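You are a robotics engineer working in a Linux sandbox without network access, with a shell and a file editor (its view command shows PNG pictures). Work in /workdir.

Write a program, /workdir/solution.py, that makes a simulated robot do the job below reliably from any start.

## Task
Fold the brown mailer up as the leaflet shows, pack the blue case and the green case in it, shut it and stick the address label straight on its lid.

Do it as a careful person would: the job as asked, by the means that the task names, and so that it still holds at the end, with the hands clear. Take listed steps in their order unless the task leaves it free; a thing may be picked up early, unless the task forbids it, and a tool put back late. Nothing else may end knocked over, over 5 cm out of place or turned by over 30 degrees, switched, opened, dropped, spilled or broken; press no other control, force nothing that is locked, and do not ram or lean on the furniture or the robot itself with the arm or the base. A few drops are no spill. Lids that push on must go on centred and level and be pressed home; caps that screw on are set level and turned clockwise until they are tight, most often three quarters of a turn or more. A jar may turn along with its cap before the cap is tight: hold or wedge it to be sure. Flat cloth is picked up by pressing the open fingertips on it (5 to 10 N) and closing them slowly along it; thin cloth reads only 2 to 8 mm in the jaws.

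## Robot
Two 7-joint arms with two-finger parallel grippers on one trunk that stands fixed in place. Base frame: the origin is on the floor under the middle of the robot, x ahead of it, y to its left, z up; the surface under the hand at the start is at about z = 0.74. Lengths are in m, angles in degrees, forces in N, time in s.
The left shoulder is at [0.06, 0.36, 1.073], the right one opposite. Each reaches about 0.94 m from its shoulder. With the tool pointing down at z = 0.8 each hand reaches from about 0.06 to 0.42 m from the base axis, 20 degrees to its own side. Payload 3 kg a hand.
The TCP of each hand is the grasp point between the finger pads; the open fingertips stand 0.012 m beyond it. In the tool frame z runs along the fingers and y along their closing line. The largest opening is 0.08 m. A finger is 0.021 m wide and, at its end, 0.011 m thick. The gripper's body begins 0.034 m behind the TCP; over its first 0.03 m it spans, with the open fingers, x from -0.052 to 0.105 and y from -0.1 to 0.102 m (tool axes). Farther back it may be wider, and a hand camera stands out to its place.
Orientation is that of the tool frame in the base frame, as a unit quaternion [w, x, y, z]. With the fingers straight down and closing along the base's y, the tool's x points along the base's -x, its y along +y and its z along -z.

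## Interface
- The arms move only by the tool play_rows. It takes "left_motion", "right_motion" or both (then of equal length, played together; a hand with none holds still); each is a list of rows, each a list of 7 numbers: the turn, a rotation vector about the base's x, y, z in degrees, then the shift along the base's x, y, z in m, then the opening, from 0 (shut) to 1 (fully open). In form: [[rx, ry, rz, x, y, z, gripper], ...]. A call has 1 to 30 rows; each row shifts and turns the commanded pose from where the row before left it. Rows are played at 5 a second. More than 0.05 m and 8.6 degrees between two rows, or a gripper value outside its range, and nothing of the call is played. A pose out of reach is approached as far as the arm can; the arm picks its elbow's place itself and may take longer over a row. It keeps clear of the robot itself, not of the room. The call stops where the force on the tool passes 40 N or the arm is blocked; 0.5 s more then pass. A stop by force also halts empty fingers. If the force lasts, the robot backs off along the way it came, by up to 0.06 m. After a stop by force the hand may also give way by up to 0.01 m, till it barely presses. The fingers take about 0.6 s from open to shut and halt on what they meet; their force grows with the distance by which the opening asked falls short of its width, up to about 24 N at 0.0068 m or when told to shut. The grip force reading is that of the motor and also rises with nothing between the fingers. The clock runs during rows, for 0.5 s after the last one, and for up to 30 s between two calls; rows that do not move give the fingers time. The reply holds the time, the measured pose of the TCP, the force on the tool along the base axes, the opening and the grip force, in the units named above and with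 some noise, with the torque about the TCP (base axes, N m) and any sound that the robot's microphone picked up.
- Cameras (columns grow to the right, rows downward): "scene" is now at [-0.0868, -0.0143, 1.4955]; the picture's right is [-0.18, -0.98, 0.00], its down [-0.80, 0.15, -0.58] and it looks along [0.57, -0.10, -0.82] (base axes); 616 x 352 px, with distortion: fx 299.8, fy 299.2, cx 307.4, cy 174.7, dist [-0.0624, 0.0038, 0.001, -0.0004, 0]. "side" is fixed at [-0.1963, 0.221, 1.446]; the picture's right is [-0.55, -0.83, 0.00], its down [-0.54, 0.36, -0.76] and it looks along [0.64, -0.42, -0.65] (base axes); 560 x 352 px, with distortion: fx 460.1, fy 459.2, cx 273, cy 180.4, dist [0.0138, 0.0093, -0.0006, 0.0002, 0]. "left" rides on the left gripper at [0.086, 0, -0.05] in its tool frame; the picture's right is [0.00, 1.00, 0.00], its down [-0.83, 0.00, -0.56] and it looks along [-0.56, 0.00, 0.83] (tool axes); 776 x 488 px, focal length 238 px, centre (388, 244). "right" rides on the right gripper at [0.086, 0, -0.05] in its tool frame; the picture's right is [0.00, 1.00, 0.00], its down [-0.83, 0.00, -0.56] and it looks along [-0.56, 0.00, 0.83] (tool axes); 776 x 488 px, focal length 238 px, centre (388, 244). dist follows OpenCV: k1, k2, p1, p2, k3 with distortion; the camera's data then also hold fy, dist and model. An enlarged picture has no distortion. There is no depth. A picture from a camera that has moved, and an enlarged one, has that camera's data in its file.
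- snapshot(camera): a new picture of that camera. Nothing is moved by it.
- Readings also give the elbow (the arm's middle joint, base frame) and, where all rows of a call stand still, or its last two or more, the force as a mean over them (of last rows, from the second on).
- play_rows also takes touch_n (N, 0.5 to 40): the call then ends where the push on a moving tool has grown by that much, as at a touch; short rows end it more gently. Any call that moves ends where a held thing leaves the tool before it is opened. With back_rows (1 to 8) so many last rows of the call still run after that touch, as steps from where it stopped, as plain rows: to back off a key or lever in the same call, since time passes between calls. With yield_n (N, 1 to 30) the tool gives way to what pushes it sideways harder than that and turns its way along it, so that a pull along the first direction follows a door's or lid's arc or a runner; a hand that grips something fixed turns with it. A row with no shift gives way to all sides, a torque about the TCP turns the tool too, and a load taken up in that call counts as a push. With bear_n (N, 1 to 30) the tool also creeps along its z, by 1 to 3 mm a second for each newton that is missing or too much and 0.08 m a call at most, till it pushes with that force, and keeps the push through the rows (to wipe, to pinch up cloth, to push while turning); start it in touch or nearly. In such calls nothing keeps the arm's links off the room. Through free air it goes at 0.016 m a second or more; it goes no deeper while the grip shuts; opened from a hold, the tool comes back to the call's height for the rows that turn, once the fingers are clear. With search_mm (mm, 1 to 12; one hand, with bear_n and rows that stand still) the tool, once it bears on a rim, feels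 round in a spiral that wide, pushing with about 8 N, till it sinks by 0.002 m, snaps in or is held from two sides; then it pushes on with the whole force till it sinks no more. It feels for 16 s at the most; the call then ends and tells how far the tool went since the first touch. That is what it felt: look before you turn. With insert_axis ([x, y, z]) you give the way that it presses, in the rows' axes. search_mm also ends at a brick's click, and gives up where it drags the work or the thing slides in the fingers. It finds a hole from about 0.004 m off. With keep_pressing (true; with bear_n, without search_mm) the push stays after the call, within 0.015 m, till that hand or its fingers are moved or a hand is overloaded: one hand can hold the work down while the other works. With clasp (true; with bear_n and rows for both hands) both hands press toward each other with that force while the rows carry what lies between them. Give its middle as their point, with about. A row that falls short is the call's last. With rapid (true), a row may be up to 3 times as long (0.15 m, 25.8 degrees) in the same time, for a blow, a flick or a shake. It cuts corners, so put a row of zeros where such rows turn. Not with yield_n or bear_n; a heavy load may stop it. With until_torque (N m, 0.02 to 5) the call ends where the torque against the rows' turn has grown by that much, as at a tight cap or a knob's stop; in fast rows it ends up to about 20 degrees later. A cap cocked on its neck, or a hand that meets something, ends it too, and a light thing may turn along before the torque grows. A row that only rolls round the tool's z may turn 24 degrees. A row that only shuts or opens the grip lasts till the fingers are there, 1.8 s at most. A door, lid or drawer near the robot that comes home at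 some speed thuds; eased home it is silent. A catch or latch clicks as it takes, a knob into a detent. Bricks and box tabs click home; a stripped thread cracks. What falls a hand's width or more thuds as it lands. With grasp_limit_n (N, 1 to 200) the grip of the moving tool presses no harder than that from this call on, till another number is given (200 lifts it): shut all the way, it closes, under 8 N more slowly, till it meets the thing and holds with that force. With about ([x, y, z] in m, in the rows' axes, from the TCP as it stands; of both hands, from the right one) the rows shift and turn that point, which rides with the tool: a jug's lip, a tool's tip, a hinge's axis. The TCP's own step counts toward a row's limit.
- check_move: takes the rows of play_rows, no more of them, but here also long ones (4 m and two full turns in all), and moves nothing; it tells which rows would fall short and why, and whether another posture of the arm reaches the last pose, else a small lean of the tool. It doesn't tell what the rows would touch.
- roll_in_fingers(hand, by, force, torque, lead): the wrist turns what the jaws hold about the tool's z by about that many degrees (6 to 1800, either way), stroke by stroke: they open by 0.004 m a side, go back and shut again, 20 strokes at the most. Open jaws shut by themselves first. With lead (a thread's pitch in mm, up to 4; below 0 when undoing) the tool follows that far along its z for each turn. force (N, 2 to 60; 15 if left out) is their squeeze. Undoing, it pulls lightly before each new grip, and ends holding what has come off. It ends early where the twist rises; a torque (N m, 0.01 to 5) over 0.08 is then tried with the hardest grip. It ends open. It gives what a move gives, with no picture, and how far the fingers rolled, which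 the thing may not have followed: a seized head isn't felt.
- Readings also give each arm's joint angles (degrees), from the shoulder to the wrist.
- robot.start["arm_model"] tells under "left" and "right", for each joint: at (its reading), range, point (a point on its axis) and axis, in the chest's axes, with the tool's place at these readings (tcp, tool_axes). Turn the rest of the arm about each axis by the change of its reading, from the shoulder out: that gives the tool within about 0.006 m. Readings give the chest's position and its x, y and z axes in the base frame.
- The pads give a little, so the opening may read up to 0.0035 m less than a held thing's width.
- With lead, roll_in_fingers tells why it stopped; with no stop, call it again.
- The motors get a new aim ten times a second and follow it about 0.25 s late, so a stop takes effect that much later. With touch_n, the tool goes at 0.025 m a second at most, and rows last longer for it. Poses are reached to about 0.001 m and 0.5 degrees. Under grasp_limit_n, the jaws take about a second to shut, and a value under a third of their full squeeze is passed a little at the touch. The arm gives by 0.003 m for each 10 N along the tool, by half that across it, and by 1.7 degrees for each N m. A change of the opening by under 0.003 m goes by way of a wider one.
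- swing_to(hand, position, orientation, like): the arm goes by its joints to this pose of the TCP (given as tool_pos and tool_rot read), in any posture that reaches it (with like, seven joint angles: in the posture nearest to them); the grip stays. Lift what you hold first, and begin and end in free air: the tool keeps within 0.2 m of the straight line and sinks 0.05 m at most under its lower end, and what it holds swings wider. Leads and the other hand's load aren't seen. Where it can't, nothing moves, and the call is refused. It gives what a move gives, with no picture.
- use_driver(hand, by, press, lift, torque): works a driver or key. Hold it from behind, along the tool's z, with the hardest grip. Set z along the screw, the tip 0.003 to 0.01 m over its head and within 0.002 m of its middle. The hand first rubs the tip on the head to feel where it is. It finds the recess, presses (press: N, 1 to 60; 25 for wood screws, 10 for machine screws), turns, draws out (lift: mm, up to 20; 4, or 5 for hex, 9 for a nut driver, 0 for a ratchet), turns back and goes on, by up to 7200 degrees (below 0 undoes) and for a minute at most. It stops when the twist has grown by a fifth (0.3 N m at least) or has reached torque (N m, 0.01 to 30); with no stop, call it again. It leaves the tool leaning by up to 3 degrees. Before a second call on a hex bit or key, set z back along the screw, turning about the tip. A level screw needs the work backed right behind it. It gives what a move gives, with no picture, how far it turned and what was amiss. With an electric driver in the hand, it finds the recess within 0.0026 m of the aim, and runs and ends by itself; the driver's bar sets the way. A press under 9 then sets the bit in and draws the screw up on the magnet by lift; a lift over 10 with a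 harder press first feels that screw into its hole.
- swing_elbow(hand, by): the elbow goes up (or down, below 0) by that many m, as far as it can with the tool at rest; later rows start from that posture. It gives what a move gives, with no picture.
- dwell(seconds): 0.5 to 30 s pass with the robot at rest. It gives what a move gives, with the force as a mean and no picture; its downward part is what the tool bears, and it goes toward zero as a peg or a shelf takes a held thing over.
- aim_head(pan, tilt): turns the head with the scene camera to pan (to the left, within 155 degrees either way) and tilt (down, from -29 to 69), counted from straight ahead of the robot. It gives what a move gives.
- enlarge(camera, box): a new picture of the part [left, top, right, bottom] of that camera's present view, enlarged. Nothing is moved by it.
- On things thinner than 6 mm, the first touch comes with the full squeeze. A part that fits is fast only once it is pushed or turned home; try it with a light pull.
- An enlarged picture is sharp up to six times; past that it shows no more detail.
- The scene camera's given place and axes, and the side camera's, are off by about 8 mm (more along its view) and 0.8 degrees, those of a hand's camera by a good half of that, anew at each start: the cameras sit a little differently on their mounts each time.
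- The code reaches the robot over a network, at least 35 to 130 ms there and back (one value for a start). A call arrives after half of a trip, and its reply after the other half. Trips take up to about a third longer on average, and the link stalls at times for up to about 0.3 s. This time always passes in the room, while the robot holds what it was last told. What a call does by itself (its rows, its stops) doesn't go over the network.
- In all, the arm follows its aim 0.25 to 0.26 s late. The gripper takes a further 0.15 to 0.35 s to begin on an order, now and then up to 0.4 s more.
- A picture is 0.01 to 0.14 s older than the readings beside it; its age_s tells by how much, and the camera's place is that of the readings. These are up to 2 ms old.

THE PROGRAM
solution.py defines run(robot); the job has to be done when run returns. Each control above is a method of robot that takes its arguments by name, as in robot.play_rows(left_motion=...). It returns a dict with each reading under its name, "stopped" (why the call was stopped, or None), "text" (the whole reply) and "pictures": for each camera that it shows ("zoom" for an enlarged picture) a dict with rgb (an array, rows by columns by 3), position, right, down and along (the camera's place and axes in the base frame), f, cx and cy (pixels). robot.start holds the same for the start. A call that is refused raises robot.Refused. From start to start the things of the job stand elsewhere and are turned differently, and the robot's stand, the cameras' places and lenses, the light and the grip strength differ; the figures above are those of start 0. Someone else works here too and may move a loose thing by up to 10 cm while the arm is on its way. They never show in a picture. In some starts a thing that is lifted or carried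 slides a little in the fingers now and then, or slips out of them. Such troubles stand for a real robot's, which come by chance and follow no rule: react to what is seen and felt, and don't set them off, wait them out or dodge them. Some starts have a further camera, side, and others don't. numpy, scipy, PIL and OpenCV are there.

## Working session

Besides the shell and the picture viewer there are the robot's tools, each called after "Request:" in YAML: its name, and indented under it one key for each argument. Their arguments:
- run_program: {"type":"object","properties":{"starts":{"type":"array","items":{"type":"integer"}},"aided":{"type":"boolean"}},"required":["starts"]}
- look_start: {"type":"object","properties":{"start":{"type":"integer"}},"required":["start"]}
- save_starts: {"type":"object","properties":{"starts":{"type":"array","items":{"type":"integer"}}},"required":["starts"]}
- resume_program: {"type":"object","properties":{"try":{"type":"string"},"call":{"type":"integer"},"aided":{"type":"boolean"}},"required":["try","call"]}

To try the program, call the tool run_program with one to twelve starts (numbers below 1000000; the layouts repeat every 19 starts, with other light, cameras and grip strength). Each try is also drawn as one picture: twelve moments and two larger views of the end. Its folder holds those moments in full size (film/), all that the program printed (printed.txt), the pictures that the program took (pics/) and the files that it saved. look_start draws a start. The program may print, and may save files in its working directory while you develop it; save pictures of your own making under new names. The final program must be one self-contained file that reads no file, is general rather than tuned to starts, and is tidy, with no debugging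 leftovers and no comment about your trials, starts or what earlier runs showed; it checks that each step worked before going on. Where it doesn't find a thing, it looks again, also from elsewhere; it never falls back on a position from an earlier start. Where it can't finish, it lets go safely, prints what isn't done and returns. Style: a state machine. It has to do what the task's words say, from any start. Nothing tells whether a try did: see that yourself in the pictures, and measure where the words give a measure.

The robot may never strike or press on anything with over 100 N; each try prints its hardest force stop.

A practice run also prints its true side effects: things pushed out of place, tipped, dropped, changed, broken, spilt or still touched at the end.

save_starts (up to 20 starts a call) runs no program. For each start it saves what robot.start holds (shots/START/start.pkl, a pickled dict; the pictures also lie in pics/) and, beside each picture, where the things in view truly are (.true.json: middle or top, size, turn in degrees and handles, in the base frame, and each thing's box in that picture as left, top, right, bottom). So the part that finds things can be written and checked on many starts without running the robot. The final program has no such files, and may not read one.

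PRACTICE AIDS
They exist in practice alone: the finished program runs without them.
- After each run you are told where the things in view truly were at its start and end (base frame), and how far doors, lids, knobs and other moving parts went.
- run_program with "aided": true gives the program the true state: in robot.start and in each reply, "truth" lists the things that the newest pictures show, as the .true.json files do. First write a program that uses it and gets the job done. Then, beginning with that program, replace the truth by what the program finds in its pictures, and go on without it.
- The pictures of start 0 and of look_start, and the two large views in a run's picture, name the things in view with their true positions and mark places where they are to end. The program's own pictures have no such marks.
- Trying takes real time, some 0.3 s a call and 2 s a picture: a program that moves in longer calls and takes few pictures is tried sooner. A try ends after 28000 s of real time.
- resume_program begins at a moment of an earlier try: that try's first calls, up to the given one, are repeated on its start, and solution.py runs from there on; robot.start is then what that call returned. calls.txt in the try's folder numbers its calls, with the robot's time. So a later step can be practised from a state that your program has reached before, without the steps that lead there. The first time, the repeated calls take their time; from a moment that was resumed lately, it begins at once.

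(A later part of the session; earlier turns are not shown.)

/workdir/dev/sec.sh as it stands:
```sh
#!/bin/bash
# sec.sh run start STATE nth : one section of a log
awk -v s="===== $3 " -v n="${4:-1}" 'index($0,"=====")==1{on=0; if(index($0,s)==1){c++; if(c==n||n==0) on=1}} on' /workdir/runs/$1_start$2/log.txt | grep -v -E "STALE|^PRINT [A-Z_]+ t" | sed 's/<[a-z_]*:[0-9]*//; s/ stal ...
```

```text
truly, at the start (base frame, m): brown mailer middle [0.716, -0.092, 0.742], turned 100.0 degrees; case middle [0.451, 0.064, 0.748], turned -42.0 degrees; brown mailer inside top [0.712, -0.092, 0.743], turned 100.0 degrees; case middle [0.566, 0.12, 0.748], turned 94.0 degrees; address label middle [0.434, -0.477, 0.815], turned -69.0 degrees; brown mailer right lid wing middle [0.554, -0.026, 0.742], turned to -0.0 degrees (shut 90.0, open 0.0); label feeder middle [0.48, -0.459, 0.777], turned -69.0 degrees; brown mailer right back ear middle [0.626, -0.007, 0.742], turned to -0.0 degrees (shut 90.0, open 0.0); guide pin middle [0.49, 0.315, 0.792], turned -90.0 degrees; guide pin middle [0.44, 0.315, 0.792], turned -90.0 degrees; brown mailer tuck flap middle [0.502, -0.13, 0.742], turned to 0.0 degrees (shut 90.0, open 0.0); brown mailer right inner wall middle [0.684, 0.082, 0.742], turned to -0.0 degrees (shut 90.0, open 0.0); brown mailer left lid wing middle [0.587, -0.209, 0.742], turned to -0.0 degrees (shut 90.0, open 0.0); brown mailer right wall top middle [0.69, 0.051, 0.742], turned to -0.0 degrees (shut 90.0, open 0.0); brown mailer lid middle [0.57, -0.118, 0.742], turned to -0.0 degrees (shut 90.0, open 0.0); pin block middle [0.465, 0.315, 0.752], turned -90.0 degrees
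truly, at the end (base frame, m): brown mailer middle [0.486, -0.091, 0.741], turned -85.0 degrees; case middle [0.485, -0.092, 0.751], turned -85.0 degrees; brown mailer inside top [0.49, -0.091, 0.743], turned -85.0 degrees; case middle [0.486, -0.091, 0.767], turned 95.0 degrees; address label middle [0.453, -0.374, 0.993], turned 45.0 degrees; guide pin middle [0.44, 0.315, 0.792], turned -90.0 degrees; guide pin middle [0.49, 0.315, 0.792], turned -90.0 degrees; pin block middle [0.465, 0.315, 0.752], turned -90.0 degrees; label feeder middle [0.48, -0.459, 0.777], turned -69.0 degrees; brown mailer right wall top middle [0.493, -0.171, 0.799], turned to 93.9 degrees (shut 90.0, open 0.0); brown mailer right front ear middle [0.465, -0.174, 0.77], turned to 89.4 degrees (shut 90.0, open 0.0); brown mailer right outer wall middle [0.493, -0.175, 0.771], turned to 89.5 degrees (shut 90.0, open 0.0); brown mailer right lid wing middle [0.494, -0.161, 0.777], turned to 95.1 degrees (shut 90.0, open 0.0); nest tray middle [0.465, 0.49, 0.757], turned -90.0 degrees; brown mailer right inner wall middle [0.493, -0.167, 0.771], turned to 85.4 degrees (shut 90.0, open 0.0); small black plate middle [0.605, 0.325, 0.76], turned -90.0 degrees
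truly, parts that move: brown mailer right lid wing turns from 90 (shut) to 0 (open) degrees: -0 at the start, -0 to -0 on the way, -0 at the end; brown mailer right back ear turns from 90 (shut) to 0 (open) degrees: -0 at the start, -0 to -0 on the way, -0 at the end; brown mailer tuck flap turns from 90 (shut) to 0 (open) degrees: 0 at the start, 0 to 0 on the way, 0 at the end; brown mailer right inner wall turns from 90 (shut) to 0 (open) degrees: -0 at the start, -0 to -0 on the way, -0 at the end; brown mailer left lid wing turns from 90 (shut) to 0 (open) degrees: -0 at the start, -0 to -0 on the way, -0 at the end; brown mailer right wall top turns from 90 (shut) to 0 (open) degrees: -0 at the start, -0 to -0 on the way, -0 at the end; brown mailer lid turns from 90 (shut) to 0 (open) degrees: -0 at the start, -0 to -0 on the way, -0 at the end; brown mailer right outer wall turns from 90 (shut) to 0 (open) degrees: -0 at the start, -0 to -0 on the way, -0 at the end
Not done: peeling the label off; sticking the label on; pres

start 122: the program ran to its end; ended at 1007 s after 764 calls; force stops 0; side effects: none; picture: runs/077_start122/film.png
truly, at the start (base frame, m): brown mailer middle [0.528, -0.12, 0.741], turned -104.0 degrees; case middle [0.734, 0.2, 0.748], turned 80.0 degrees; brown mailer inside top [0.532, -0.121, 0.743], turned -104.0 degrees; case middle [0.669, 0.065, 0.748], turned -111.0 degrees; address label middle [0.65, -0.473, 0.815], turned -63.0 degrees; brown mailer right wall top middle [0.494, -0.261, 0.741], turned to -0.0 degrees (shut 90.0, open 0.0); brown mailer right outer wall middle [0.501, -0.23, 0.741], turned to -0.0 degrees (shut 90.0, open 0.0); brown mailer right inner wall middle [0.486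, -0.292, 0.741], turned to -0.0 degrees (shut 90.0, open 0.0); brown mailer right front ear middle [0.434, -0.2, 0.741], turned to -0.0 degrees (shut 90.0, open 0.0); brown mailer left inner wall middle [0.571, 0.051, 0.741], turned to -0.0 degrees (shut 90.0, open 0.0); brown mailer right back ear middle [0.575, -0.235, 0.741], turned to 0.0 degrees (shut 90.0, open 0.0); brown mailer left wall top middle [0.563, 0.02, 0.741], turned to -0.0 degrees (shut 90.0, open 0.0); guide pin middle [0.54, 0.315, 0.792], turned -90.0 degrees; brown mailer front wall middle [0.456, -0.103, 0.741], turned to 0.0 degrees (shut 90.0, open 0.0); brown mailer left outer wall middle [0.555, -0.011, 0.741], turned to -0.0 degrees (shut 90.0, open 0.0); guide pin middle [0.49, 0.315, 0.792], turned -90.0 degrees
truly, at the end (base frame, m): brown mailer middle [0.491, -0.106, 0.741], turned -90.0 degrees; case middle [0.493, -0.106, 0.751], turned 90.0 degrees; brown mailer inside top [0.495, -0.106, 0.743], turned -90.0 degrees; case middle [0.493, -0.105, 0.767], turned -90.0 degrees; address label middle [0.488, -0.12, 0.799], turned -91.0 degrees; guide pin middle [0.49, 0.315, 0.792], turned -90.0 degrees; guide pin middle [0.54, 0.315, 0.792], turned -90.0 degrees; brown mailer right wall top middle [0.49, -0.186, 0.799], turned to 91.3 degrees (shut 90.0, open 0.0); pin block middle [0.515, 0.315, 0.752], turned -90.0 degrees; brown mailer right front ear middle [0.462, -0.186, 0.771], turned to 89.3 degrees (shut 90.0, open 0.0); brown mailer right outer wall middle [0.49, -0.19, 0.771], turned to 89.5 degrees (shut 90.0, open 0.0); brown mailer right lid wing middle [0.492, -0.176, 0.776], turned to 94.5 degrees (shut 90.0, open 0.0); brown mailer right inner wall middle [0.49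, -0.182, 0.771], turned to 88.0 degrees (shut 90.0, open 0.0); brown mailer right back ear middle [0.516, -0.186, 0.768], turned to 89.4 degrees (shut 90.0, open 0.0); nest tray middle [0.515, 0.49, 0.757], turned -90.0 degrees; brown mailer lid middle [0.491, -0.106, 0.797], turned to 91.7 degrees (shut 90.0, open 0.0)
truly, parts that move: brown mailer right wall top turns from 90 (shut) to 0 (open) degrees: -0 at the start, -0 to -0 on the way, -0 at the end; brown mailer right outer wall turns from 90 (shut) to 0 (open) degrees: -0 at the start, -0 to -0 on the way, 0 at the end; brown mailer right inner wall turns from 90 (shut) to 0 (open) degrees: -0 at the start, -0 to -0 on the way, -0 at the end; brown mailer right front ear turns from 90 (shut) to 0 (open) degrees: -0 at the start, -0 to -0 on the way, -0 at the end; brown mailer left inner wall turns from 90 (shut) to 0 (open) degrees: -0 at the start, -0 to -0 on the way, -0 at the end; brown mailer right back ear turns from 90 (shut) to 0 (open) degrees: 0 at the start, 0 to 0 on the way, 0 at the end; brown mailer left wall top turns from 90 (shut) to 0 (open) degrees: -0 at the start, -0 to -0 on the way, -0 at the end; brown mailer front wall turns from 90 (shut) to 0 (open) degrees: 0 at the start, 0 to 0 on the way, 0 at the end
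label [13.6  5.9] -0.7 rise -0.7
label [13.7 -3. ] -0.4 rise -2.5
The mailer is folded, packed, shut and labelled.

start 123: the program ran to its end; ended at 1227 s after 930 calls; force stops 2, the hardest at 40 N; side effects: none; picture: runs/077_start123/film.png
truly, at the start (base frame, m): brown mailer middle [0.452, -0.288, 0.742], turned 23.0 degrees; case middle [0.349, 0.041, 0.748], turned -102.0 degrees; brown mailer inside top [0.451, -0.285, 0.743], turned 23.0 degrees; case middle [0.536, 0.036, 0.748], turned -21.0 degrees; address label middle [0.549, -0.439, 0.815], turned -118.0 degrees; brown mailer left front ear middle [0.389, -0.394, 0.742], turned to -0.0 degrees (shut 90.0, open 0.0); label feeder middle [0.593, -0.462, 0.777], turned -118.0 degrees; brown mailer front wall middle [0.481, -0.357, 0.742], turned to -0.0 degrees (shut 90.0, open 0.0); brown mailer left outer wall middle [0.349, -0.332, 0.742], turned to -0.0 degrees (shut 90.0, open 0.0); brown mailer left wall top middle [0.319, -0.345, 0.742], turned to -0.0 degrees (shut 90.0, open 0.0); brown mailer left inner wall middle [0.29, -0.357, 0.742], turned to -0.0 degrees (shut 90.0, open 0.0); brown mailer right front ear middle [0.572, -0.317, 0.742], turned to -0.0 degrees (shut 90.0, open 0.0); brown mailer tuck flap middle [0.368, -0.089, 0.742], turned to 0.0 degrees (shut 90.0, open 0.0); brown mailer left back ear middle [0.332, -0.26, 0.742], turned to 0.0 degrees (shut 90.0, open 0.0); guide pin middle [0.39, 0.265, 0.792], turned -90.0 degrees; guide pin middle [0.34, 0.265, 0.792], turned -90.0 degrees
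truly, at the end (base frame, m): brown mailer middle [0.468, -0.139, 0.741], turned -89.0 degrees; case middle [0.472, -0.139, 0.751], turned -89.0 degrees; brown mailer inside top [0.472, -0.139, 0.743], turned -89.0 degrees; case middle [0.471, -0.139, 0.767], turned -89.0 degrees; address label middle [0.468, -0.158, 0.799], turned -88.0 degrees; guide pin middle [0.39, 0.265, 0.792], turned -90.0 degrees; brown mailer right wall top middle [0.47, -0.219, 0.799], turned to 91.8 degrees (shut 90.0, open 0.0); guide pin middle [0.34, 0.265, 0.792], turned -90.0 degrees; small black plate middle [0.505, 0.355, 0.76], turned -90.0 degrees; small black plate middle [0.505, 0.275, 0.76], turned -90.0 degrees; brown mailer right front ear middle [0.442, -0.22, 0.771], turned to 89.3 degrees (shut 90.0, open 0.0); brown mailer right outer wall middle [0.47, -0.223, 0.771], turned to 89.5 degrees (shut 90.0, open 0.0); brown mailer right lid wing middle [0.472, -0.209, 0.776], turned to 94.3 degrees (shut 90.0, open 0.0); brown mailer right inner wall middle [0.47, -0.215, 0.771], turned to 87.5 degrees (shut 90.0, open 0.0); pin block middle [0.365, 0.265, 0.752], turned -90.0 degrees; ribbed rest middle [0.505, 0.315, 0.748], turned -90.0 degrees
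truly, parts that move: brown mailer left front ear turns from 90 (shut) to 0 (open) degrees: -0 at the start, -0 to -0 on the way, 0 at the end; brown mailer front wall turns from 90 (shut) to 0 (open) degrees: -0 at the start, -0 to -0 on the way, -0 at the end; brown mailer left outer wall turns from 90 (shut) to 0 (open) degrees: -0 at the start, -0 to -0 on the way, -0 at the end; brown mailer left wall top turns from 90 (shut) to 0 (open) degrees: -0 at the start, -0 to -0 on the way, -0 at the end; brown mailer left inner wall turns from 90 (shut) to 0 (open) degrees: -0 at the start, -0 to -0 on the way, -0 at the end; brown mailer right front ear turns from 90 (shut) to 0 (open) degrees: -0 at the start, -0 to -0 on the way, 0 at the end; brown mailer tuck flap turns from 90 (shut) to 0 (open) degrees: 0 at the start, 0 to 0 on the way, 0 at the end; brown mailer left back ear turns from 90 (shut) to 0 (open) degrees: 0 at the start, 0 to 0 on the way, -0 at the end
label [19.1  7. ] 0.6 rise -0.4
label [18.8 -1. ] 0.3 rise -3.2
The mailer is folded, packed, shut and labelled.
```

```bash
cd /workdir; for k in 112 119 121; do echo == $k; dev/sec.sh 077 $k PEEL 0 170 | uniq -f1 | grep -v -E "take_label|let_go" | sed 's/stops so far.*//' | awk '{k=$0; sub(/^[0-9]+ /,"",k); if(k==p){c++} else {if(c) print "   x" c+1; print; c=0}; p=k}' | head -36; done
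```

```text
== 112
===== PEEL call 689
691 t914 rise:1064 L p[-109 -13 245.5] F[0 0 1] w79.9
692 t917 swing_into:253<<genexpr>:219 L p[-392 -55 281.8] F[0 0 0] w79.9 q[ -8 -28  11 154   6  54 -47]
   find_label 89 #694 m0.91 cpu2.6 () [ 515.4 -417.2] -84.2
695 t931 rise:1064 R p[16 -22 249.3] F[0 0 0] w60.1
696 t936 swing_into:253<<genexpr>:219 R p[363 -2 153.3] F[0 0 1] w60.1 q[ 67  11 -62 144 142  -2 -48]
   find_label 90 #698 m0.94 cpu2.5 () [ 515.2 -418.9] -84.2
   find_label 91 #701 m0.92 cpu2.5 () [ 516.7 -419.3] -84.5
709 swing_to ['swing_into:253', '<genexpr>:219'] REFUSED it found no way there; nothing moved
733 swing_to ['swing_into:253', 'swing_halfway:230'] REFUSED it found no way there; nothing moved
PRINT Trouble peeling the label off: the right hand finds no way to its place
734 t956 draw_off:1105 L p[-392 -54 281.6] F[1 0 0] w79.9
735 t958 draw_off:1105 L p[-391 -53 331.7] F[0 0 0] w79.9
736 t960 draw_off:1105 L p[-391 -55 360.5] F[1 0 0] w79.9
737 t961 draw_off:1105 R p[326 16 179.9] F[0 0 0] w0.4
738 t962 draw_off:1105 R p[320 -9 224.4] F[0 1 0] w0.4
739 t964 draw_off:1105 R p[320 -9 253.9] F[-1  0  0] w0.4
===== PEEL call 739
740 t965 rise:1064 L p[-391 -55 360.5] F[1 0 0] w79.9
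741 t966 swing_into:253<<genexpr>:219 L p[-391 -55 280.5] F[0 0 0] w79.9 q[ -7 -28  10 154   6  54 -46]
742 t967 rise:1064 R p[320 -9 253.8] F[-1  0  0] w0.4
743 swing_to ['swing_into:253', '<genexpr>:219'] REFUSED it found no way there; nothing moved
PRINT Trouble peeling the label off: the right hand finds no way to its place
767 t972 draw_off:1105 L p[-391 -55 280.3] F[0 0 0] w79.9
768 t974 draw_off:1105 L p[-391 -54 332.1] F[ 0  0 -1] w79.9
769 t975 draw_off:1105 L p[-391 -56 361.9] F[0 0 0] w79.9
770 t976 draw_off:1105 R p[320 -9 253.8] F[0 0 0] w0.4
771 t978 draw_off:1105 R p[315 -29 285.3] F[ 0  1 -1] w0.4 right hand out of reach, approached as far as the arm can: row 5 (row 5: joint 1, 5 at its end (1 is at the sho
772 t979 draw_off:1105 R p[313 -28 294.4] F[ 1  0 -1] w0.4 right hand out of reach, approached as far as the arm can: row 2 (row 2: joint 1, 5 at its end (1 is at the sho
===== PEEL call 772
773 t980 rise:1064 L p[-391 -56 361.8] F[-1  0  0] w79.9
774 t981 swing_into:253<<genexpr>:219 L p[-391 -54 281.5] F[0 0 0] w79.9 q[ -8 -28  11 154   6  54 -47]
775 t982 rise:1064 R p[313 -28 294.3] F[ 1  0 -1] w0.4
776 swing_to ['swing_into:253', '<genexpr>:219'] REFUSED it found no way there; nothing moved
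PRINT Trouble peeling the label off: the right hand finds no way to its place
802 t990 draw_off:1105 L p[-391 -54 281.7] F[-1  0  0] w79.9
== 119
===== PEEL call 751
753 t980 rise:1064 L p[-112 -13 244.3] F[0 0 0] w80.1 
754 t984 swing_into:253<<genexpr>:219 L p[-444 -35 282.2] F[0 0 1] w80.1 q[ -7 -28  10 154   6  54 -47] 
   find_label 95 #756 m0.91 cpu1.8 () [ 415.9 -478.3] -68.7
757 t996 rise:1064 R p[17 -24 248.2] F[1 0 0] w59.7 
758 t1000 swing_into:253<<genexpr>:219 R p[376 -97 152.4] F[ 0 -1  0] w59.7 q[ 22 -13 -36 161 125   1 -68] 
   find_label 96 #760 m0.93 cpu2.4 () [ 417.2 -480.2] -68.6
   find_label 97 #763 m0.93 cpu2.1 () [ 415.6 -477.8] -68.7
771 swing_to ['swing_into:253', '<genexpr>:219'] REFUSED it found no way there; nothing moved
801 swing_to ['swing_into:253', 'swing_halfway:230'] REFUSED it found no way there; nothing moved
PRINT Trouble peeling the label off: the right hand finds no way to its place
818 t1022 draw_off:1105 L p[-444 -35 282.2] F[ 1  0 -1] w80.1 
819 t1024 draw_off:1105 L p[-443 -34 331.8] F[-1  0  1] w80.1 
820 t1026 draw_off:1105 L p[-443 -34 362.2] F[ 0  0 -1] w80.1 
821 t1026 draw_off:1105 R p[335 -78 181.4] F[0 0 0] w0.4 
822 t1028 draw_off:1105 R p[335 -104 224.6] F[ 0 -1  0] w0.4 
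823 t1030 draw_off:1105 L p[-443 -34 362.1] F[0 1 0] w80.1 q[ -8 -34  10 146   6  67 -47] R p[336 -103 240.7] F[1 0 0] w0.4 q[ 35 -34 -38 159 132 -24 -72] right joints al
===== PEEL call 823
824 t1031 rise:1064 L p[-443 -34 362.1] F[1 0 1] w80.1 
825 t1033 swing_into:253<<genexpr>:219 L p[-444 -33 280.9] F[0 1 0] w80.1 q[ -7 -28  10 154   6  54 -47] 
826 t1034 rise:1064 R p[334 -104 252.8] F[0 1 0] w0.4 
827 swing_to ['swing_into:253', '<genexpr>:219'] REFUSED it found no way there; nothing moved
PRINT Trouble peeling the label off: the right hand finds no way to its place
887 t1041 draw_off:1105 L p[-445 -33 281.2] F[-1  0  0] w80.1 
888 t1043 draw_off:1105 L p[-445 -33 332.2] F[0 0 0] w80.1 
889 t1044 draw_off:1105 L p[-444 -33 362.7] F[ 0  1 -1] w80.1 
890 t1045 draw_off:1105 R p[335 -104 252.8] F[ 0 -1  0] w0.4 
891 t1047 draw_off:1105 L p[-445 -33 362.6] F[ 0  0 -1] w80.1 q[ -7 -33   9 146   5  67 -46] R p[335 -107 258.0] F[1 0 1] w0.4 q[ 33 -35 -36 157 138 -26 -78] right joints
892 t1049 draw_off:1105 R p[334 -127 312.2] F[ 0 -1  0] w0.4 right hand out of reach, approached as far as the arm can: row 6 (row 6: joint 5, 6 at its end (1 is at the s
===== PEEL call 892
893 t1050 rise:1064 L p[-445 -33 362.5] F[1 0 0] w80.1 the right forearm leant on something, up to 4 N hardest press of base, trunk or arm so far: 32 N 
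894 t1051 swing_into:253<<genexpr>:219 L p[-444 -32 282.2] F[1 1 0] w80.1 q[ -8 -28  11 154   6  54 -47] the right forearm leant on something, up to 7 N hardest press of 
895 t1052 rise:1064 R p[334 -127 312.1] F[0 0 0] w0.4 the right forearm leant on something, up to 6 N hardest press of base, trunk or arm so far: 32 N 
896 t1055 swing_into:251<<genexpr>:219 R p[238 -53 282.6] F[-1  0  0] w0.4 the right forearm leant on something, up to 6 N hardest press of base, trunk or arm so far: 32 
897 swing_to ['swing_into:253', '<genexpr>:219'] REFUSED it found no way there; nothing moved
PRINT Trouble peeling the label off: the right hand finds no way to its place
== 121
===== PEEL call 744
746 t996 rise:1064 L p[-112 -25 248.3] F[1 0 0] w80.1
747 t1000 swing_into:253<<genexpr>:219 L p[-434 -17 281.7] F[0 0 0] w80.1 q[ -7 -28  10 154   6  54 -47]
   find_label 98 #749 m0.91 cpu2.5 () [ 434.3 -475. ] -69.3
750 t1013 rise:1064 R p[17 -22 248.2] F[ 0  0 -1] w60.8
751 t1018 swing_into:253<<genexpr>:219 R p[379 -114 152.9] F[0 0 0] w60.8 q[ 18  -9 -30 159 124   3 -63]
   find_label 99 #753 m0.92 cpu2.3 () [ 433.8 -476. ] -69.4
   find_label 100 #756 m0.93 cpu2.5 () [ 433.8 -476.6] -68.8
764 swing_to ['swing_into:253', '<genexpr>:219'] REFUSED it found no way there; nothing moved
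794 swing_to ['swing_into:253', 'swing_halfway:230'] REFUSED it found no way there; nothing moved
PRINT Trouble peeling the label off: the right hand finds no way to its place
812 t1041 draw_off:1105 L p[-433 -17 281.7] F[0 1 1] w80.1
813 t1043 draw_off:1105 L p[-432 -16 330.9] F[0 0 0] w80.1
814 t1044 draw_off:1105 L p[-433 -15 362.5] F[0 0 0] w80.1
815 t1045 draw_off:1105 R p[342 -94 180.8] F[0 1 1] w0.4
816 t1047 draw_off:1105 R p[340 -120 223.9] F[0 0 0] w0.4
817 t1049 draw_off:1105 L p[-433 -15 362.5] F[0 0 0] w80.1 q[ -7 -33   9 146   5  67 -47] R p[340 -121 227.2] F[ 0 -1 -1] w0.4 q[ 42 -31 -41 160 121 -22 -58] right joints
===== PEEL call 817
818 t1050 rise:1064 L p[-433 -15 362.6] F[0 0 0] w80.1 hardest press of base, trunk or arm so far: 47 N
819 t1051 swing_into:253<<genexpr>:219 L p[-433 -15 282.2] F[0 0 0] w80.1 q[ -6 -28   9 154   6  54 -47] hardest press of base, trunk or arm so far: 47 N
820 t1053 rise:1064 L p[-433 -15 282.0] F[ 0  0 -1] w80.1 q[ -6 -28   9 154   6  54 -47] R p[340 -121 238.3] F[0 0 1] w0.4 q[ 40 -31 -40 157 127 -23 -65] right joints all
821 t1055 rise:1065 L p[-432 -15 282.0] F[0 0 1] w80.1 q[ -6 -28   9 154   6  54 -46] R p[359 -123 237.7] F[ 0 -1  1] w0.4 q[ 39 -31 -44 156 130 -23 -72] right joints all
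PRINT Trouble peeling the label off: the right hand was stopped: stopped in row 2 (right hand): the arm was blocked (forearm on something outside)
822 t1056 draw_off:1105 L p[-432 -16 282.1] F[ 0 -1  0] w80.1 hardest press of base, trunk or arm so far: 94 N
823 t1058 draw_off:1105 L p[-433 -17 330.3] F[ 0 -1  0] w80.1 hardest press of base, trunk or arm so far: 94 N
824 t1059 draw_off:1105 L p[-433 -17 360.1] F[ 0 -1  0] w80.1 hardest press of base, trunk or arm so far: 94 N
825 t1060 draw_off:1105 R p[359 -123 237.6] F[-1  0  0] w0.4 hardest press of base, trunk or arm so far: 94 N
826 t1061 draw_off:1105 L p[-433 -17 359.8] F[-1  0  0] w80.1 q[ -6 -33   8 146   5  67 -46] R p[360 -129 247.4] F[ 0 -1  0] w0.4 q[ 39 -33 -43 156 130 -26 -73] right joi
827 t1063 draw_off:1105 L p[-432 -17 360.0] F[ 0  0 -1] w80.1 q[ -6 -33   8 146   5  67 -46] R p[359 -131 247.6] F[-1  0  0] w0.4 q[ 36 -32 -41 155 135 -25 -78] right joi
===== PEEL call 827
828 t1064 rise:1064 L p[-433 -17 359.9] F[-1  1 -1] w80.1 hardest press of base, trunk or arm so far: 94 N
829 t1065 swing_into:253<<genexpr>:219 L p[-432 -16 280.7] F[0 0 1] w80.1 q[ -7 -28  10 154   6  54 -47] hardest press of base, trunk or arm so far: 94 N
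830 t1066 rise:1064 R p[360 -131 252.0] F[0 1 0] w0.4 hardest press of base, trunk or arm so far: 94 N
831 swing_to ['swing_into:253', '<genexpr>:219'] REFUSED it found no way there; nothing moved
PRINT Trouble peeling the label off: the right hand finds no way to its place
879 t1074 draw_off:1105 L p[-432 -16 280.8] F[0 0 0] w80.1 hardest press of base, trunk or arm so far: 94 N
```

```bash
cd /workdir; for k in 113 114 115 116 117 118 120 122 123; do echo == $k $(dev/sec.sh 077 $k PEEL 0 | grep -c REFUSED) $(dev/sec.sh 077 $k LABEL 0 | grep -c REFUSED); dev/sec.sh 077 $k PEEL 0 170 | grep -E "find_label|Trouble|PRINT" | tail -2; done; grep -c REFUSED runs/077_start1*/log.txt
```

```text
== 113 24 1
   find_label 98 #812 m0.89 cpu1.2 () [ 629.5 -438.1] -58.2
   find_label 99 #847 m0.06 cpu1.6 LOST
== 114 0 1
   find_label 101 #792 m0.91 cpu1.1 () [ 454.6 -487.9] -77.4
   find_label 102 #802 m0.00 cpu1.8 LOST
== 115 0 1
   find_label 98 #743 m0.62 cpu2.7 () [ 675.2 -396.9] -103.2
   find_label 99 #753 m0.05 cpu2.6 LOST
== 116 194 0
PRINT Trouble peeling the label off: the right hand finds no way to its place
   find_label 106 #1012 m0.36 cpu1.6 LOST
== 117 0 0
   find_label 94 #730 m0.94 cpu2.6 () [ 498.8 -438.1] -53.5
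   find_label 95 #740 m0.47 cpu2.5 LOST
== 118 0 1
   find_label 108 #814 m0.92 cpu2.7 () [ 513. -341.] -90.6
   find_label 109 #824 m0.20 cpu2.8 LOST
== 120 0 0
   find_label 93 #735 m0.87 cpu2.5 () [ 796.6 -391.1] -118.9
   find_label 94 #745 m0.14 cpu2.4 LOST
== 122 0 1
   find_label 87 #669 m0.92 cpu1.3 () [ 650.2 -474.5] -63.4
   find_label 88 #679 m0.43 cpu2.1 LOST
== 123 0 2
   find_label 107 #834 m0.67 cpu2.5 () [ 549.6 -438.7] -117.6
   find_label 108 #844 m0.00 cpu1.5 LOST
runs/077_start112/log.txt:191
runs/077_start113/log.txt:25
runs/077_start114/log.txt:1
runs/077_start115/log.txt:1
runs/077_start116/log.txt:194
runs/077_start117/log.txt:0
runs/077_start118/log.txt:1
runs/077_start119/log.txt:347
runs/077_start120/log.txt:1
runs/077_start121/log.txt:264
runs/077_start122/log.txt:1
runs/077_start123/log.txt:2
```

```bash
cd /workdir; mkdir -p data/077; cp -r runs/077_start* data/077/ 2>/dev/null; rm -rf data/077/*/film; sed -n 20,34p runs/076_start110/calls.txt | cut -c1-400; dev/sec.sh 077 116 PEEL 0 190 | grep -v -E "REFUSED|let_go| L p\[[^R]*$" | sed 's/stops so far.*//' | tail -22; dev/sec.sh 077 113 PEEL 0 190 | grep -v -E "REFUSED|let_go| L p\[[^R]*$" | sed 's/stops so far.*//' | tail -12
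```

```text
20 39.9 s play_rows
21 41.4 s play_rows
22 44.5 s play_rows
23 45.5 s play_rows
24 46.7 s play_rows
25 49.5 s swing_to
26 56.5 s swing_to
27 62.0 s swing_to
28 66.2 s swing_to
29 70.4 s swing_to
30 76.0 s swing_to
31 81.2 s swing_to
32 85.2 s swing_to
33 90.3 s swing_to
34 94.7 s swing_to
790 t1040 take_label:1600 R p[376 66 83.4] F[-1 -3  0] w44.1
791 t1041 take_label:1600 R p[376 63 88.0] F[0 0 0] w29.7
792 t1042 take_label:1600 R p[375 59 91.6] F[1 0 0] w16.0
793 t1044 take_label:1600 R p[376 59 92.3] F[ 0 -1 -1] w0.3
794 t1047 take_label:1602 R p[377 68 152.7] F[0 0 0] w0.3
795 t1048 take_label:1603 R p[337 69 182.9] F[1 0 0] w0.3
PRINT Trouble peeling the label off: the right hand finds no way to its place
841 t1057 draw_off:1105 R p[337 69 182.6] F[0 1 1] w0.3
842 t1059 draw_off:1105 R p[330 45 225.2] F[-1  0  1] w0.3
843 t1060 draw_off:1105 R p[331 45 254.5] F[ 1  1 -1] w0.3
===== PEEL call 843
846 t1064 rise:1064 R p[331 45 254.3] F[ 1 -1  0] w0.3
PRINT Trouble peeling the label off: the right hand finds no way to its place
934 t1078 draw_off:1105 R p[331 45 254.3] F[1 0 0] w0.3
935 t1080 draw_off:1105 R p[325 21 298.1] F[ 0  0 -1] w0.3
936 t1081 draw_off:1105 R p[326 20 321.9] F[1 0 0] w0.3 right hand out of reach, approached as far as the arm can: row 3 (row 3: joint 5, 6 at its end (1 is at the shoulder); short by 0.007 
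===== PEEL call 936
939 t1085 rise:1064 R p[326 20 321.9] F[0 0 0] w0.3
1008 t1096 swing_into:253 R p[171 -20 373.6] F[ 1 -1  0] w0.3 q[ -8 -36  43 154 116   0 -55]
1009 t1097 swing_into:255 R p[310 -21 372.1] F[ 0 -1  1] w0.3 q[-10 -42  19 163  98  14 -59]
1010 t1100 swing_into:253<<genexpr>:219 R p[296 -62 282.2] F[ 1  0 -1] w0.3 q[ -8 -28  12 154   6  54 -47]
   find_label 106 #1012 m0.36 cpu1.6 LOST
810 t1133 take_label:1596 R p[387 69 117.2] F[0 1 1] w60.4
   find_label 98 #812 m0.89 cpu1.2 () [ 629.5 -438.1] -58.2
813 t1136 take_label:1598 R p[387 83 81.2] F[1 0 0] w60.4
814 t1138 take_label:1600 R p[387 83 81.2] F[ 0 -1  0] w44.4
815 t1139 take_label:1600 R p[391 80 86.9] F[ 0 -2  0] w30.5
816 t1141 take_label:1600 R p[391 77 89.1] F[-1  0  0] w15.5
817 t1142 take_label:1600 R p[391 78 89.8] F[0 0 0] w0.5
818 t1145 take_label:1602 R p[387 85 148.8] F[0 0 0] w0.5
819 t1147 take_label:1603 R p[347 87 180.3] F[-1  0  0] w0.5
844 t1153 swing_into:253 R p[310 -3 331.5] F[0 0 0] w0.5 q[ -1 -23  -4 151  47  34 -40]
845 t1155 swing_into:253<<genexpr>:219 R p[271 -94 281.5] F[0 1 1] w0.5 q[ -8 -28  11 154   6  54 -47]
   find_label 99 #847 m0.06 cpu1.6 LOST
```

```bash
cd /workdir; grep -E "swing_to|go:|swing_into|to_pick|rise" runs/076_start110/log.txt | sed 's/ F\[[^]]*\] w[0-9.]*//; s/REFUSED.*/REF/; s/swing_to //' | cut -c1-110 | sed -n 5,130p
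```

```text
10 t27 rise:1057<take_label:1584 R p[-27 60 282.6]
11 t29 swing_into:253<<genexpr>:219 R p[-205 -104 154.5] q[-27  13  13 136  70  10  -3]
24 t47 rise:1057<fly_over:1063 R p[-163 -113 252.9]
25 t50 swing_into:253<<genexpr>:219 R p[-26 61 281.7] q[ -6 -28   9 154   6  54 -47]
26 ['go:2148', 'to_pick:2156'] REF
27 ['go:2148', 'to_pick:2156'] REF
28 ['go:2148', 'to_pick:2156'] REF
29 t56 go:2148<tweak:2172 R p[17 5 187.0] q[124  46 -81 146  50  20  99]
30 t62 go:2148<home:2152 R p[233 -57 282.1] q[ -5 -28   8 154   5  54 -45]
31 t66 go:2148<tweak:2172 R p[16 6 187.2] q[-56 -46  99 146  50  20  98]
32 t70 go:2148<home:2152 R p[235 -57 282.9] q[ -7 -28  10 154   6  54 -46]
33 t76 go:2148<tweak:2172 R p[17 -3 251.8] q[ 97  30 -77 115  26  85  96]
34 t81 go:2148<home:2152 R p[234 -57 282.9] q[ -4 -28   7 154   4  54 -45]
35 t85 go:2148<tweak:2172 R p[17 -5 251.6] q[-82 -34 101 115  29  86  93]
36 t90 go:2148<home:2152 R p[280 -133 281.1] q[ -6 -28   9 154   5  54 -46]
37 t95 go:2148<to_pick:2156 R p[286 225 180.9] q[ -13   34   16  101  -53   28 -199]
38 t103 go:2148<tweak:2168 R p[19 5 186.6] q[ 98  30 -62 135  39   9  98]
39 t108 go:2148<home:2152 R p[279 -133 281.4] q[ -5 -28   8 154   5  54 -46]
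40 t112 go:2148<to_pick:2156 R p[285 224 180.8] q[ -12   34   15  101  -52   28 -200]
41 ['go:2148', 'tweak:2168'] REF
42 t120 go:2148<tweak:2168 R p[20 6 287.7] q[120  29 -89 134  31  22 101]
43 t125 go:2148<home:2152 R p[279 -133 282.3] q[ -5 -28   8 154   4  54 -45]
44 t130 go:2148<to_pick:2156 R p[285 225 181.9] q[ -12   34   15  101  -52   28 -200]
45 ['go:2148', 'tweak:2168'] REF
46 t137 go:2148<tweak:2168 R p[19 -5 250.6] q[ 71  31 -54  99  31  86  98]
47 t142 go:2148<home:2152 R p[278 -133 282.1] q[ -4 -28   8 154   4  54 -45]
48 t146 go:2148<to_pick:2156 R p[285 223 182.5] q[ -12   34   15  101  -52   28 -200]
49 ['go:2148', 'tweak:2168'] REF
50 t150 go:2148<home:2152 R p[279 -132 282.5] q[ -6 -28   9 154   5  54 -46]
51 t155 go:2148<tweak:2172 R p[19 4 188.8] q[ 98  30 -61 136  38   8  98]
52 t160 go:2148<home:2152 R p[280 -133 281.8] q[ -5 -28   8 154   5  54 -45]
53 t164 go:2148<tweak:2172 R p[19 4 187.2] q[-81 -31 118 135  41   9  96]
54 t169 go:2148<home:2152 R p[279 -133 282.3] q[ -6 -28   9 154   6  54 -46]
55 t173 go:2148<tweak:2172 R p[19 -4 252.0] q[ 71  31 -54  99  31  86  98]
56 t178 go:2148<home:2152 R p[277 -133 281.3] q[ -5 -28   8 154   5  54 -45]
57 t182 go:2148<tweak:2172 R p[20 -3 252.3] q[-104  -35  119   99   35   88   95]
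58 t188 go:2148<home:2152 R p[236 -58 281.3] q[ -5 -28   9 154   5  54 -46]
59 ['go:2148', 'to_pick:2156'] REF
60 ['go:2148', 'to_pick:2158'] REF
61 ['go:2148', 'to_pick:2156'] REF
62 ['go:2148', 'to_pick:2158'] REF
63 ['go:2148', 'to_pick:2156'] REF
64 ['go:2148', 'to_pick:2158'] REF
65 t194 go:2148<tweak:2172 R p[15 5 187.1] q[128  65 -83 143  55  35  99]
66 t200 go:2148<home:2152 R p[235 -59 283.0] q[ -5 -28   8 154   5  54 -46]
67 t205 go:2148<tweak:2172 R p[15 5 185.6] q[-52 -64  97 143  54  35 100]
68 t209 go:2148<home:2152 R p[236 -58 281.8] q[ -6 -28   9 154   5  54 -46]
69 t215 go:2148<tweak:2172 R p[14 -4 250.8] q[103  45 -82 113  28  91  89]
70 ['go:2148', 'home:2152'] REF
71 t216 rise:1057<home:2152 R p[15 -4 251.4]
72 t222 swing_into:253<<genexpr>:219 R p[234 -58 281.1] q[ -8 -29  11 154   6  54 -47]
73 t226 go:2148<tweak:2172 R p[16 -4 250.3] q[-77 -48  96 112  30  92  87]
74 t231 go:2148<home:2152 R p[192 -58 281.6] q[ -5 -28   8 154   5  54 -46]
75 t236 go:2148<to_pick:2156 R p[247 51 179.6] q[   0    1   -5  147  -69   22 -181]
76 ['go:2148', 'tweak:2168'] REF
77 t243 go:2148<tweak:2168 R p[16 5 186.5] q[-55 -38  97 152  50  12  91]
78 t247 go:2148<home:2152 R p[191 -58 282.0] q[ -5 -28   8 154   5  54 -46]
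79 t252 go:2148<to_pick:2156 R p[248 51 180.3] q[   0    1   -4  147  -68   22 -182]
80 ['go:2148', 'tweak:2168'] REF
81 t260 go:2148<tweak:2168 R p[17 7 287.5] q[-39 -45  72 151  40  29  94]
82 t264 go:2148<home:2152 R p[190 -59 280.3] q[ -6 -28  10 154   6  54 -46]
83 t268 go:2148<to_pick:2156 R p[247 51 179.9] q[  -2    1   -2  147  -69   22 -181]
84 ['go:2148', 'tweak:2168'] REF
85 t276 go:2148<tweak:2168 R p[15 -3 251.8] q[-78 -30  96 121  24  83  90]
86 t280 go:2148<home:2152 R p[191 -59 282.1] q[ -6 -28   9 154   5  54 -46]
87 t286 go:2148<tweak:2172 R p[17 6 186.8] q[125  38 -83 152  50  12  91]
88 t291 go:2148<home:2152 R p[192 -59 283.3] q[ -5 -28   8 154   4  54 -45]
89 t295 go:2148<tweak:2172 R p[18 5 186.9] q[-55 -38  97 152  50  12  91]
90 t300 go:2148<home:2152 R p[191 -59 282.5] q[ -6 -28   9 154   6  54 -46]
91 t305 go:2148<tweak:2172 R p[18 -3 251.3] q[102  27 -82 121  22  82  92]
92 t310 go:2148<home:2152 R p[192 -58 282.9] q[ -5 -28   8 154   5  54 -46]
93 t314 go:2148<tweak:2172 R p[15 -3 250.9] q[-78 -30  96 121  24  83  90]
94 t320 go:2148<home:2152 R p[295 -82 281.5] q[ -6 -28   9 154   5  54 -46]
95 t324 go:2148<to_pick:2156 R p[268 117 182.9] q[  -3   12    6  133  -62   18 -182]
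96 ['go:2148', 'tweak:2168'] REF
97 ['go:2148', 'tweak:2168'] REF
98 ['go:2148', 'tweak:2168'] REF
99 t332 go:2148<tweak:2168 R p[19 5 288.2] q[-46 -35  83 139  37  25 102]
100 t336 go:2148<home:2152 R p[294 -82 282.3] q[ -6 -28   9 154   6  54 -46]
101 t340 go:2148<to_pick:2156 R p[267 119 182.0] q[  -3   12    6  133  -62   18 -182]
102 t348 go:2148<tweak:2168 R p[18 -4 251.9] q[ 88  29 -66 109  34  84  98]
103 t352 go:2148<home:2152 R p[295 -82 282.2] q[ -5 -28   8 154   5  54 -45]
104 t357 go:2148<to_pick:2156 R p[267 119 180.8] q[  -4   12    6  133  -62   18 -183]
105 t364 go:2148<tweak:2168 R p[19 -4 252.3] q[-91 -31 112 108  36  85  97]
106 t369 go:2148<home:2152 R p[294 -81 281.7] q[ -6 -28   9 154   5  54 -46]
107 t374 go:2148<tweak:2172 R p[19 5 188.8] q[113  31 -70 141  42   9 100]
108 t380 go:2148<home:2152 R p[293 -82 281.8] q[ -5 -28   8 154   5  54 -46]
109 t384 go:2148<tweak:2172 R p[19 6 188.2] q[-67 -32 110 141  45  10  98]
110 t388 go:2148<home:2152 R p[294 -80 281.8] q[ -6 -28   9 154   5  54 -46]
111 t393 go:2148<tweak:2172 R p[19 -4 251.8] q[ 87  30 -66 108  34  84  98]
112 t398 go:2148<home:2152 R p[293 -81 281.4] q[ -5 -28   9 154   5  54 -46]
113 t402 go:2148<tweak:2172 R p[20 -4 252.0] q[-91 -31 112 108  35  85  97]
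114 t407 go:2148<home:2152 R p[282 -75 281.9] q[ -6 -28   9 154   5  54 -46]
115 ['go:2148', 'to_pick:2156'] REF
116 t410 go:2148<to_pick:2158 R p[353 44 281.1] q[ -8 -14   5 154  22   9  49]
117 t412 to_pick:2158<tweak:2167 R p[351 44 182.4]
118 ['go:2148', 'tweak:2168'] REF
119 ['go:2148', 'tweak:2168'] REF
120 t418 go:2148<tweak:2168 R p[18 6 286.9] q[135  51 -97 139  43  36 100]
121 ['go:2148', 'home:2152'] REF
122 t419 rise:1057<home:2152 R p[17 5 287.1]
123 t426 swing_into:253<<genexpr>:219 R p[282 -74 282.2] q[ -7 -28  10 154   6  54 -47]
124 ['go:2148', 'to_pick:2156'] REF
125 t429 go:2148<to_pick:2158 R p[352 43 281.8] q[ -9 -14   6 154  22   9  48]
126 t430 to_pick:2158<tweak:2167 R p[352 43 183.3]
127 ['go:2148', 'tweak:2168'] REF
128 t434 go:2148<tweak:2168 R p[17 -2 251.9] q[ 96  35 -72 109  29  88  96]
129 t440 go:2148<home:2152 R p[282 -75 282.2] q[ -5 -28   8 154   4  54 -45]
130 ['go:2148', 'to_pick:2156'] REF
131 t443 go:2148<to_pick:2158 R p[353 44 281.1] q[ -9 -14   6 154  22   9  49]
132 t444 to_pick:2158<tweak:2167 R p[351 43 183.0]
133 ['go:2148', 'tweak:2168'] REF
134 ['go:2148', 'home:2152'] REF
135 t446 rise:1057<home:2152 R p[350 43 253.0]
136 t449 swing_into:253<<genexpr>:219 R p[282 -74 282.6] q[ -6 -28   9 154   6  54 -46]
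137 t455 go:2148<tweak:2172 R p[17 4 187.9] q[124  48 -78 141  50  22 100]
138 t461 go:2148<home:2152 R p[280 -73 282.3] q[ -5 -28   8 154   5  54 -46]
139 t465 go:2148<tweak:2172 R p[16 5 187.4] q[-56 -48 102 141  50  22  99]
140 t469 go:2148<home:2152 R p[282 -75 282.3] q[ -6 -28   9 154   5  54 -46]
141 t474 go:2148<tweak:2172 R p[19 -5 251.7] q[ 96  35 -73 109  30  88  96]
142 t480 go:2148<home:2152 R p[281 -76 282.7] q[ -4 -28   8 154   4  54 -45]
143 t484 go:2148<tweak:2172 R p[16 -4 251.3] q[-83 -38 105 108  32  90  94]
144 t489 go:2148<home:2152 R p[235 -96 282.1] q[ -5 -28   9 154   5  54 -46]
145 t492 go:2148<to_pick:2156 R p[332 122 183.0] q[  5  16  -6 133  48   2  43]
146 t495 go:2148<tweak:2168 R p[18 5 188.0] q[109  24 -70 146  45   4  89]
147 t501 go:2148<home:2152 R p[234 -97 281.7] q[ -6 -28   9 154   5  54 -46]
```

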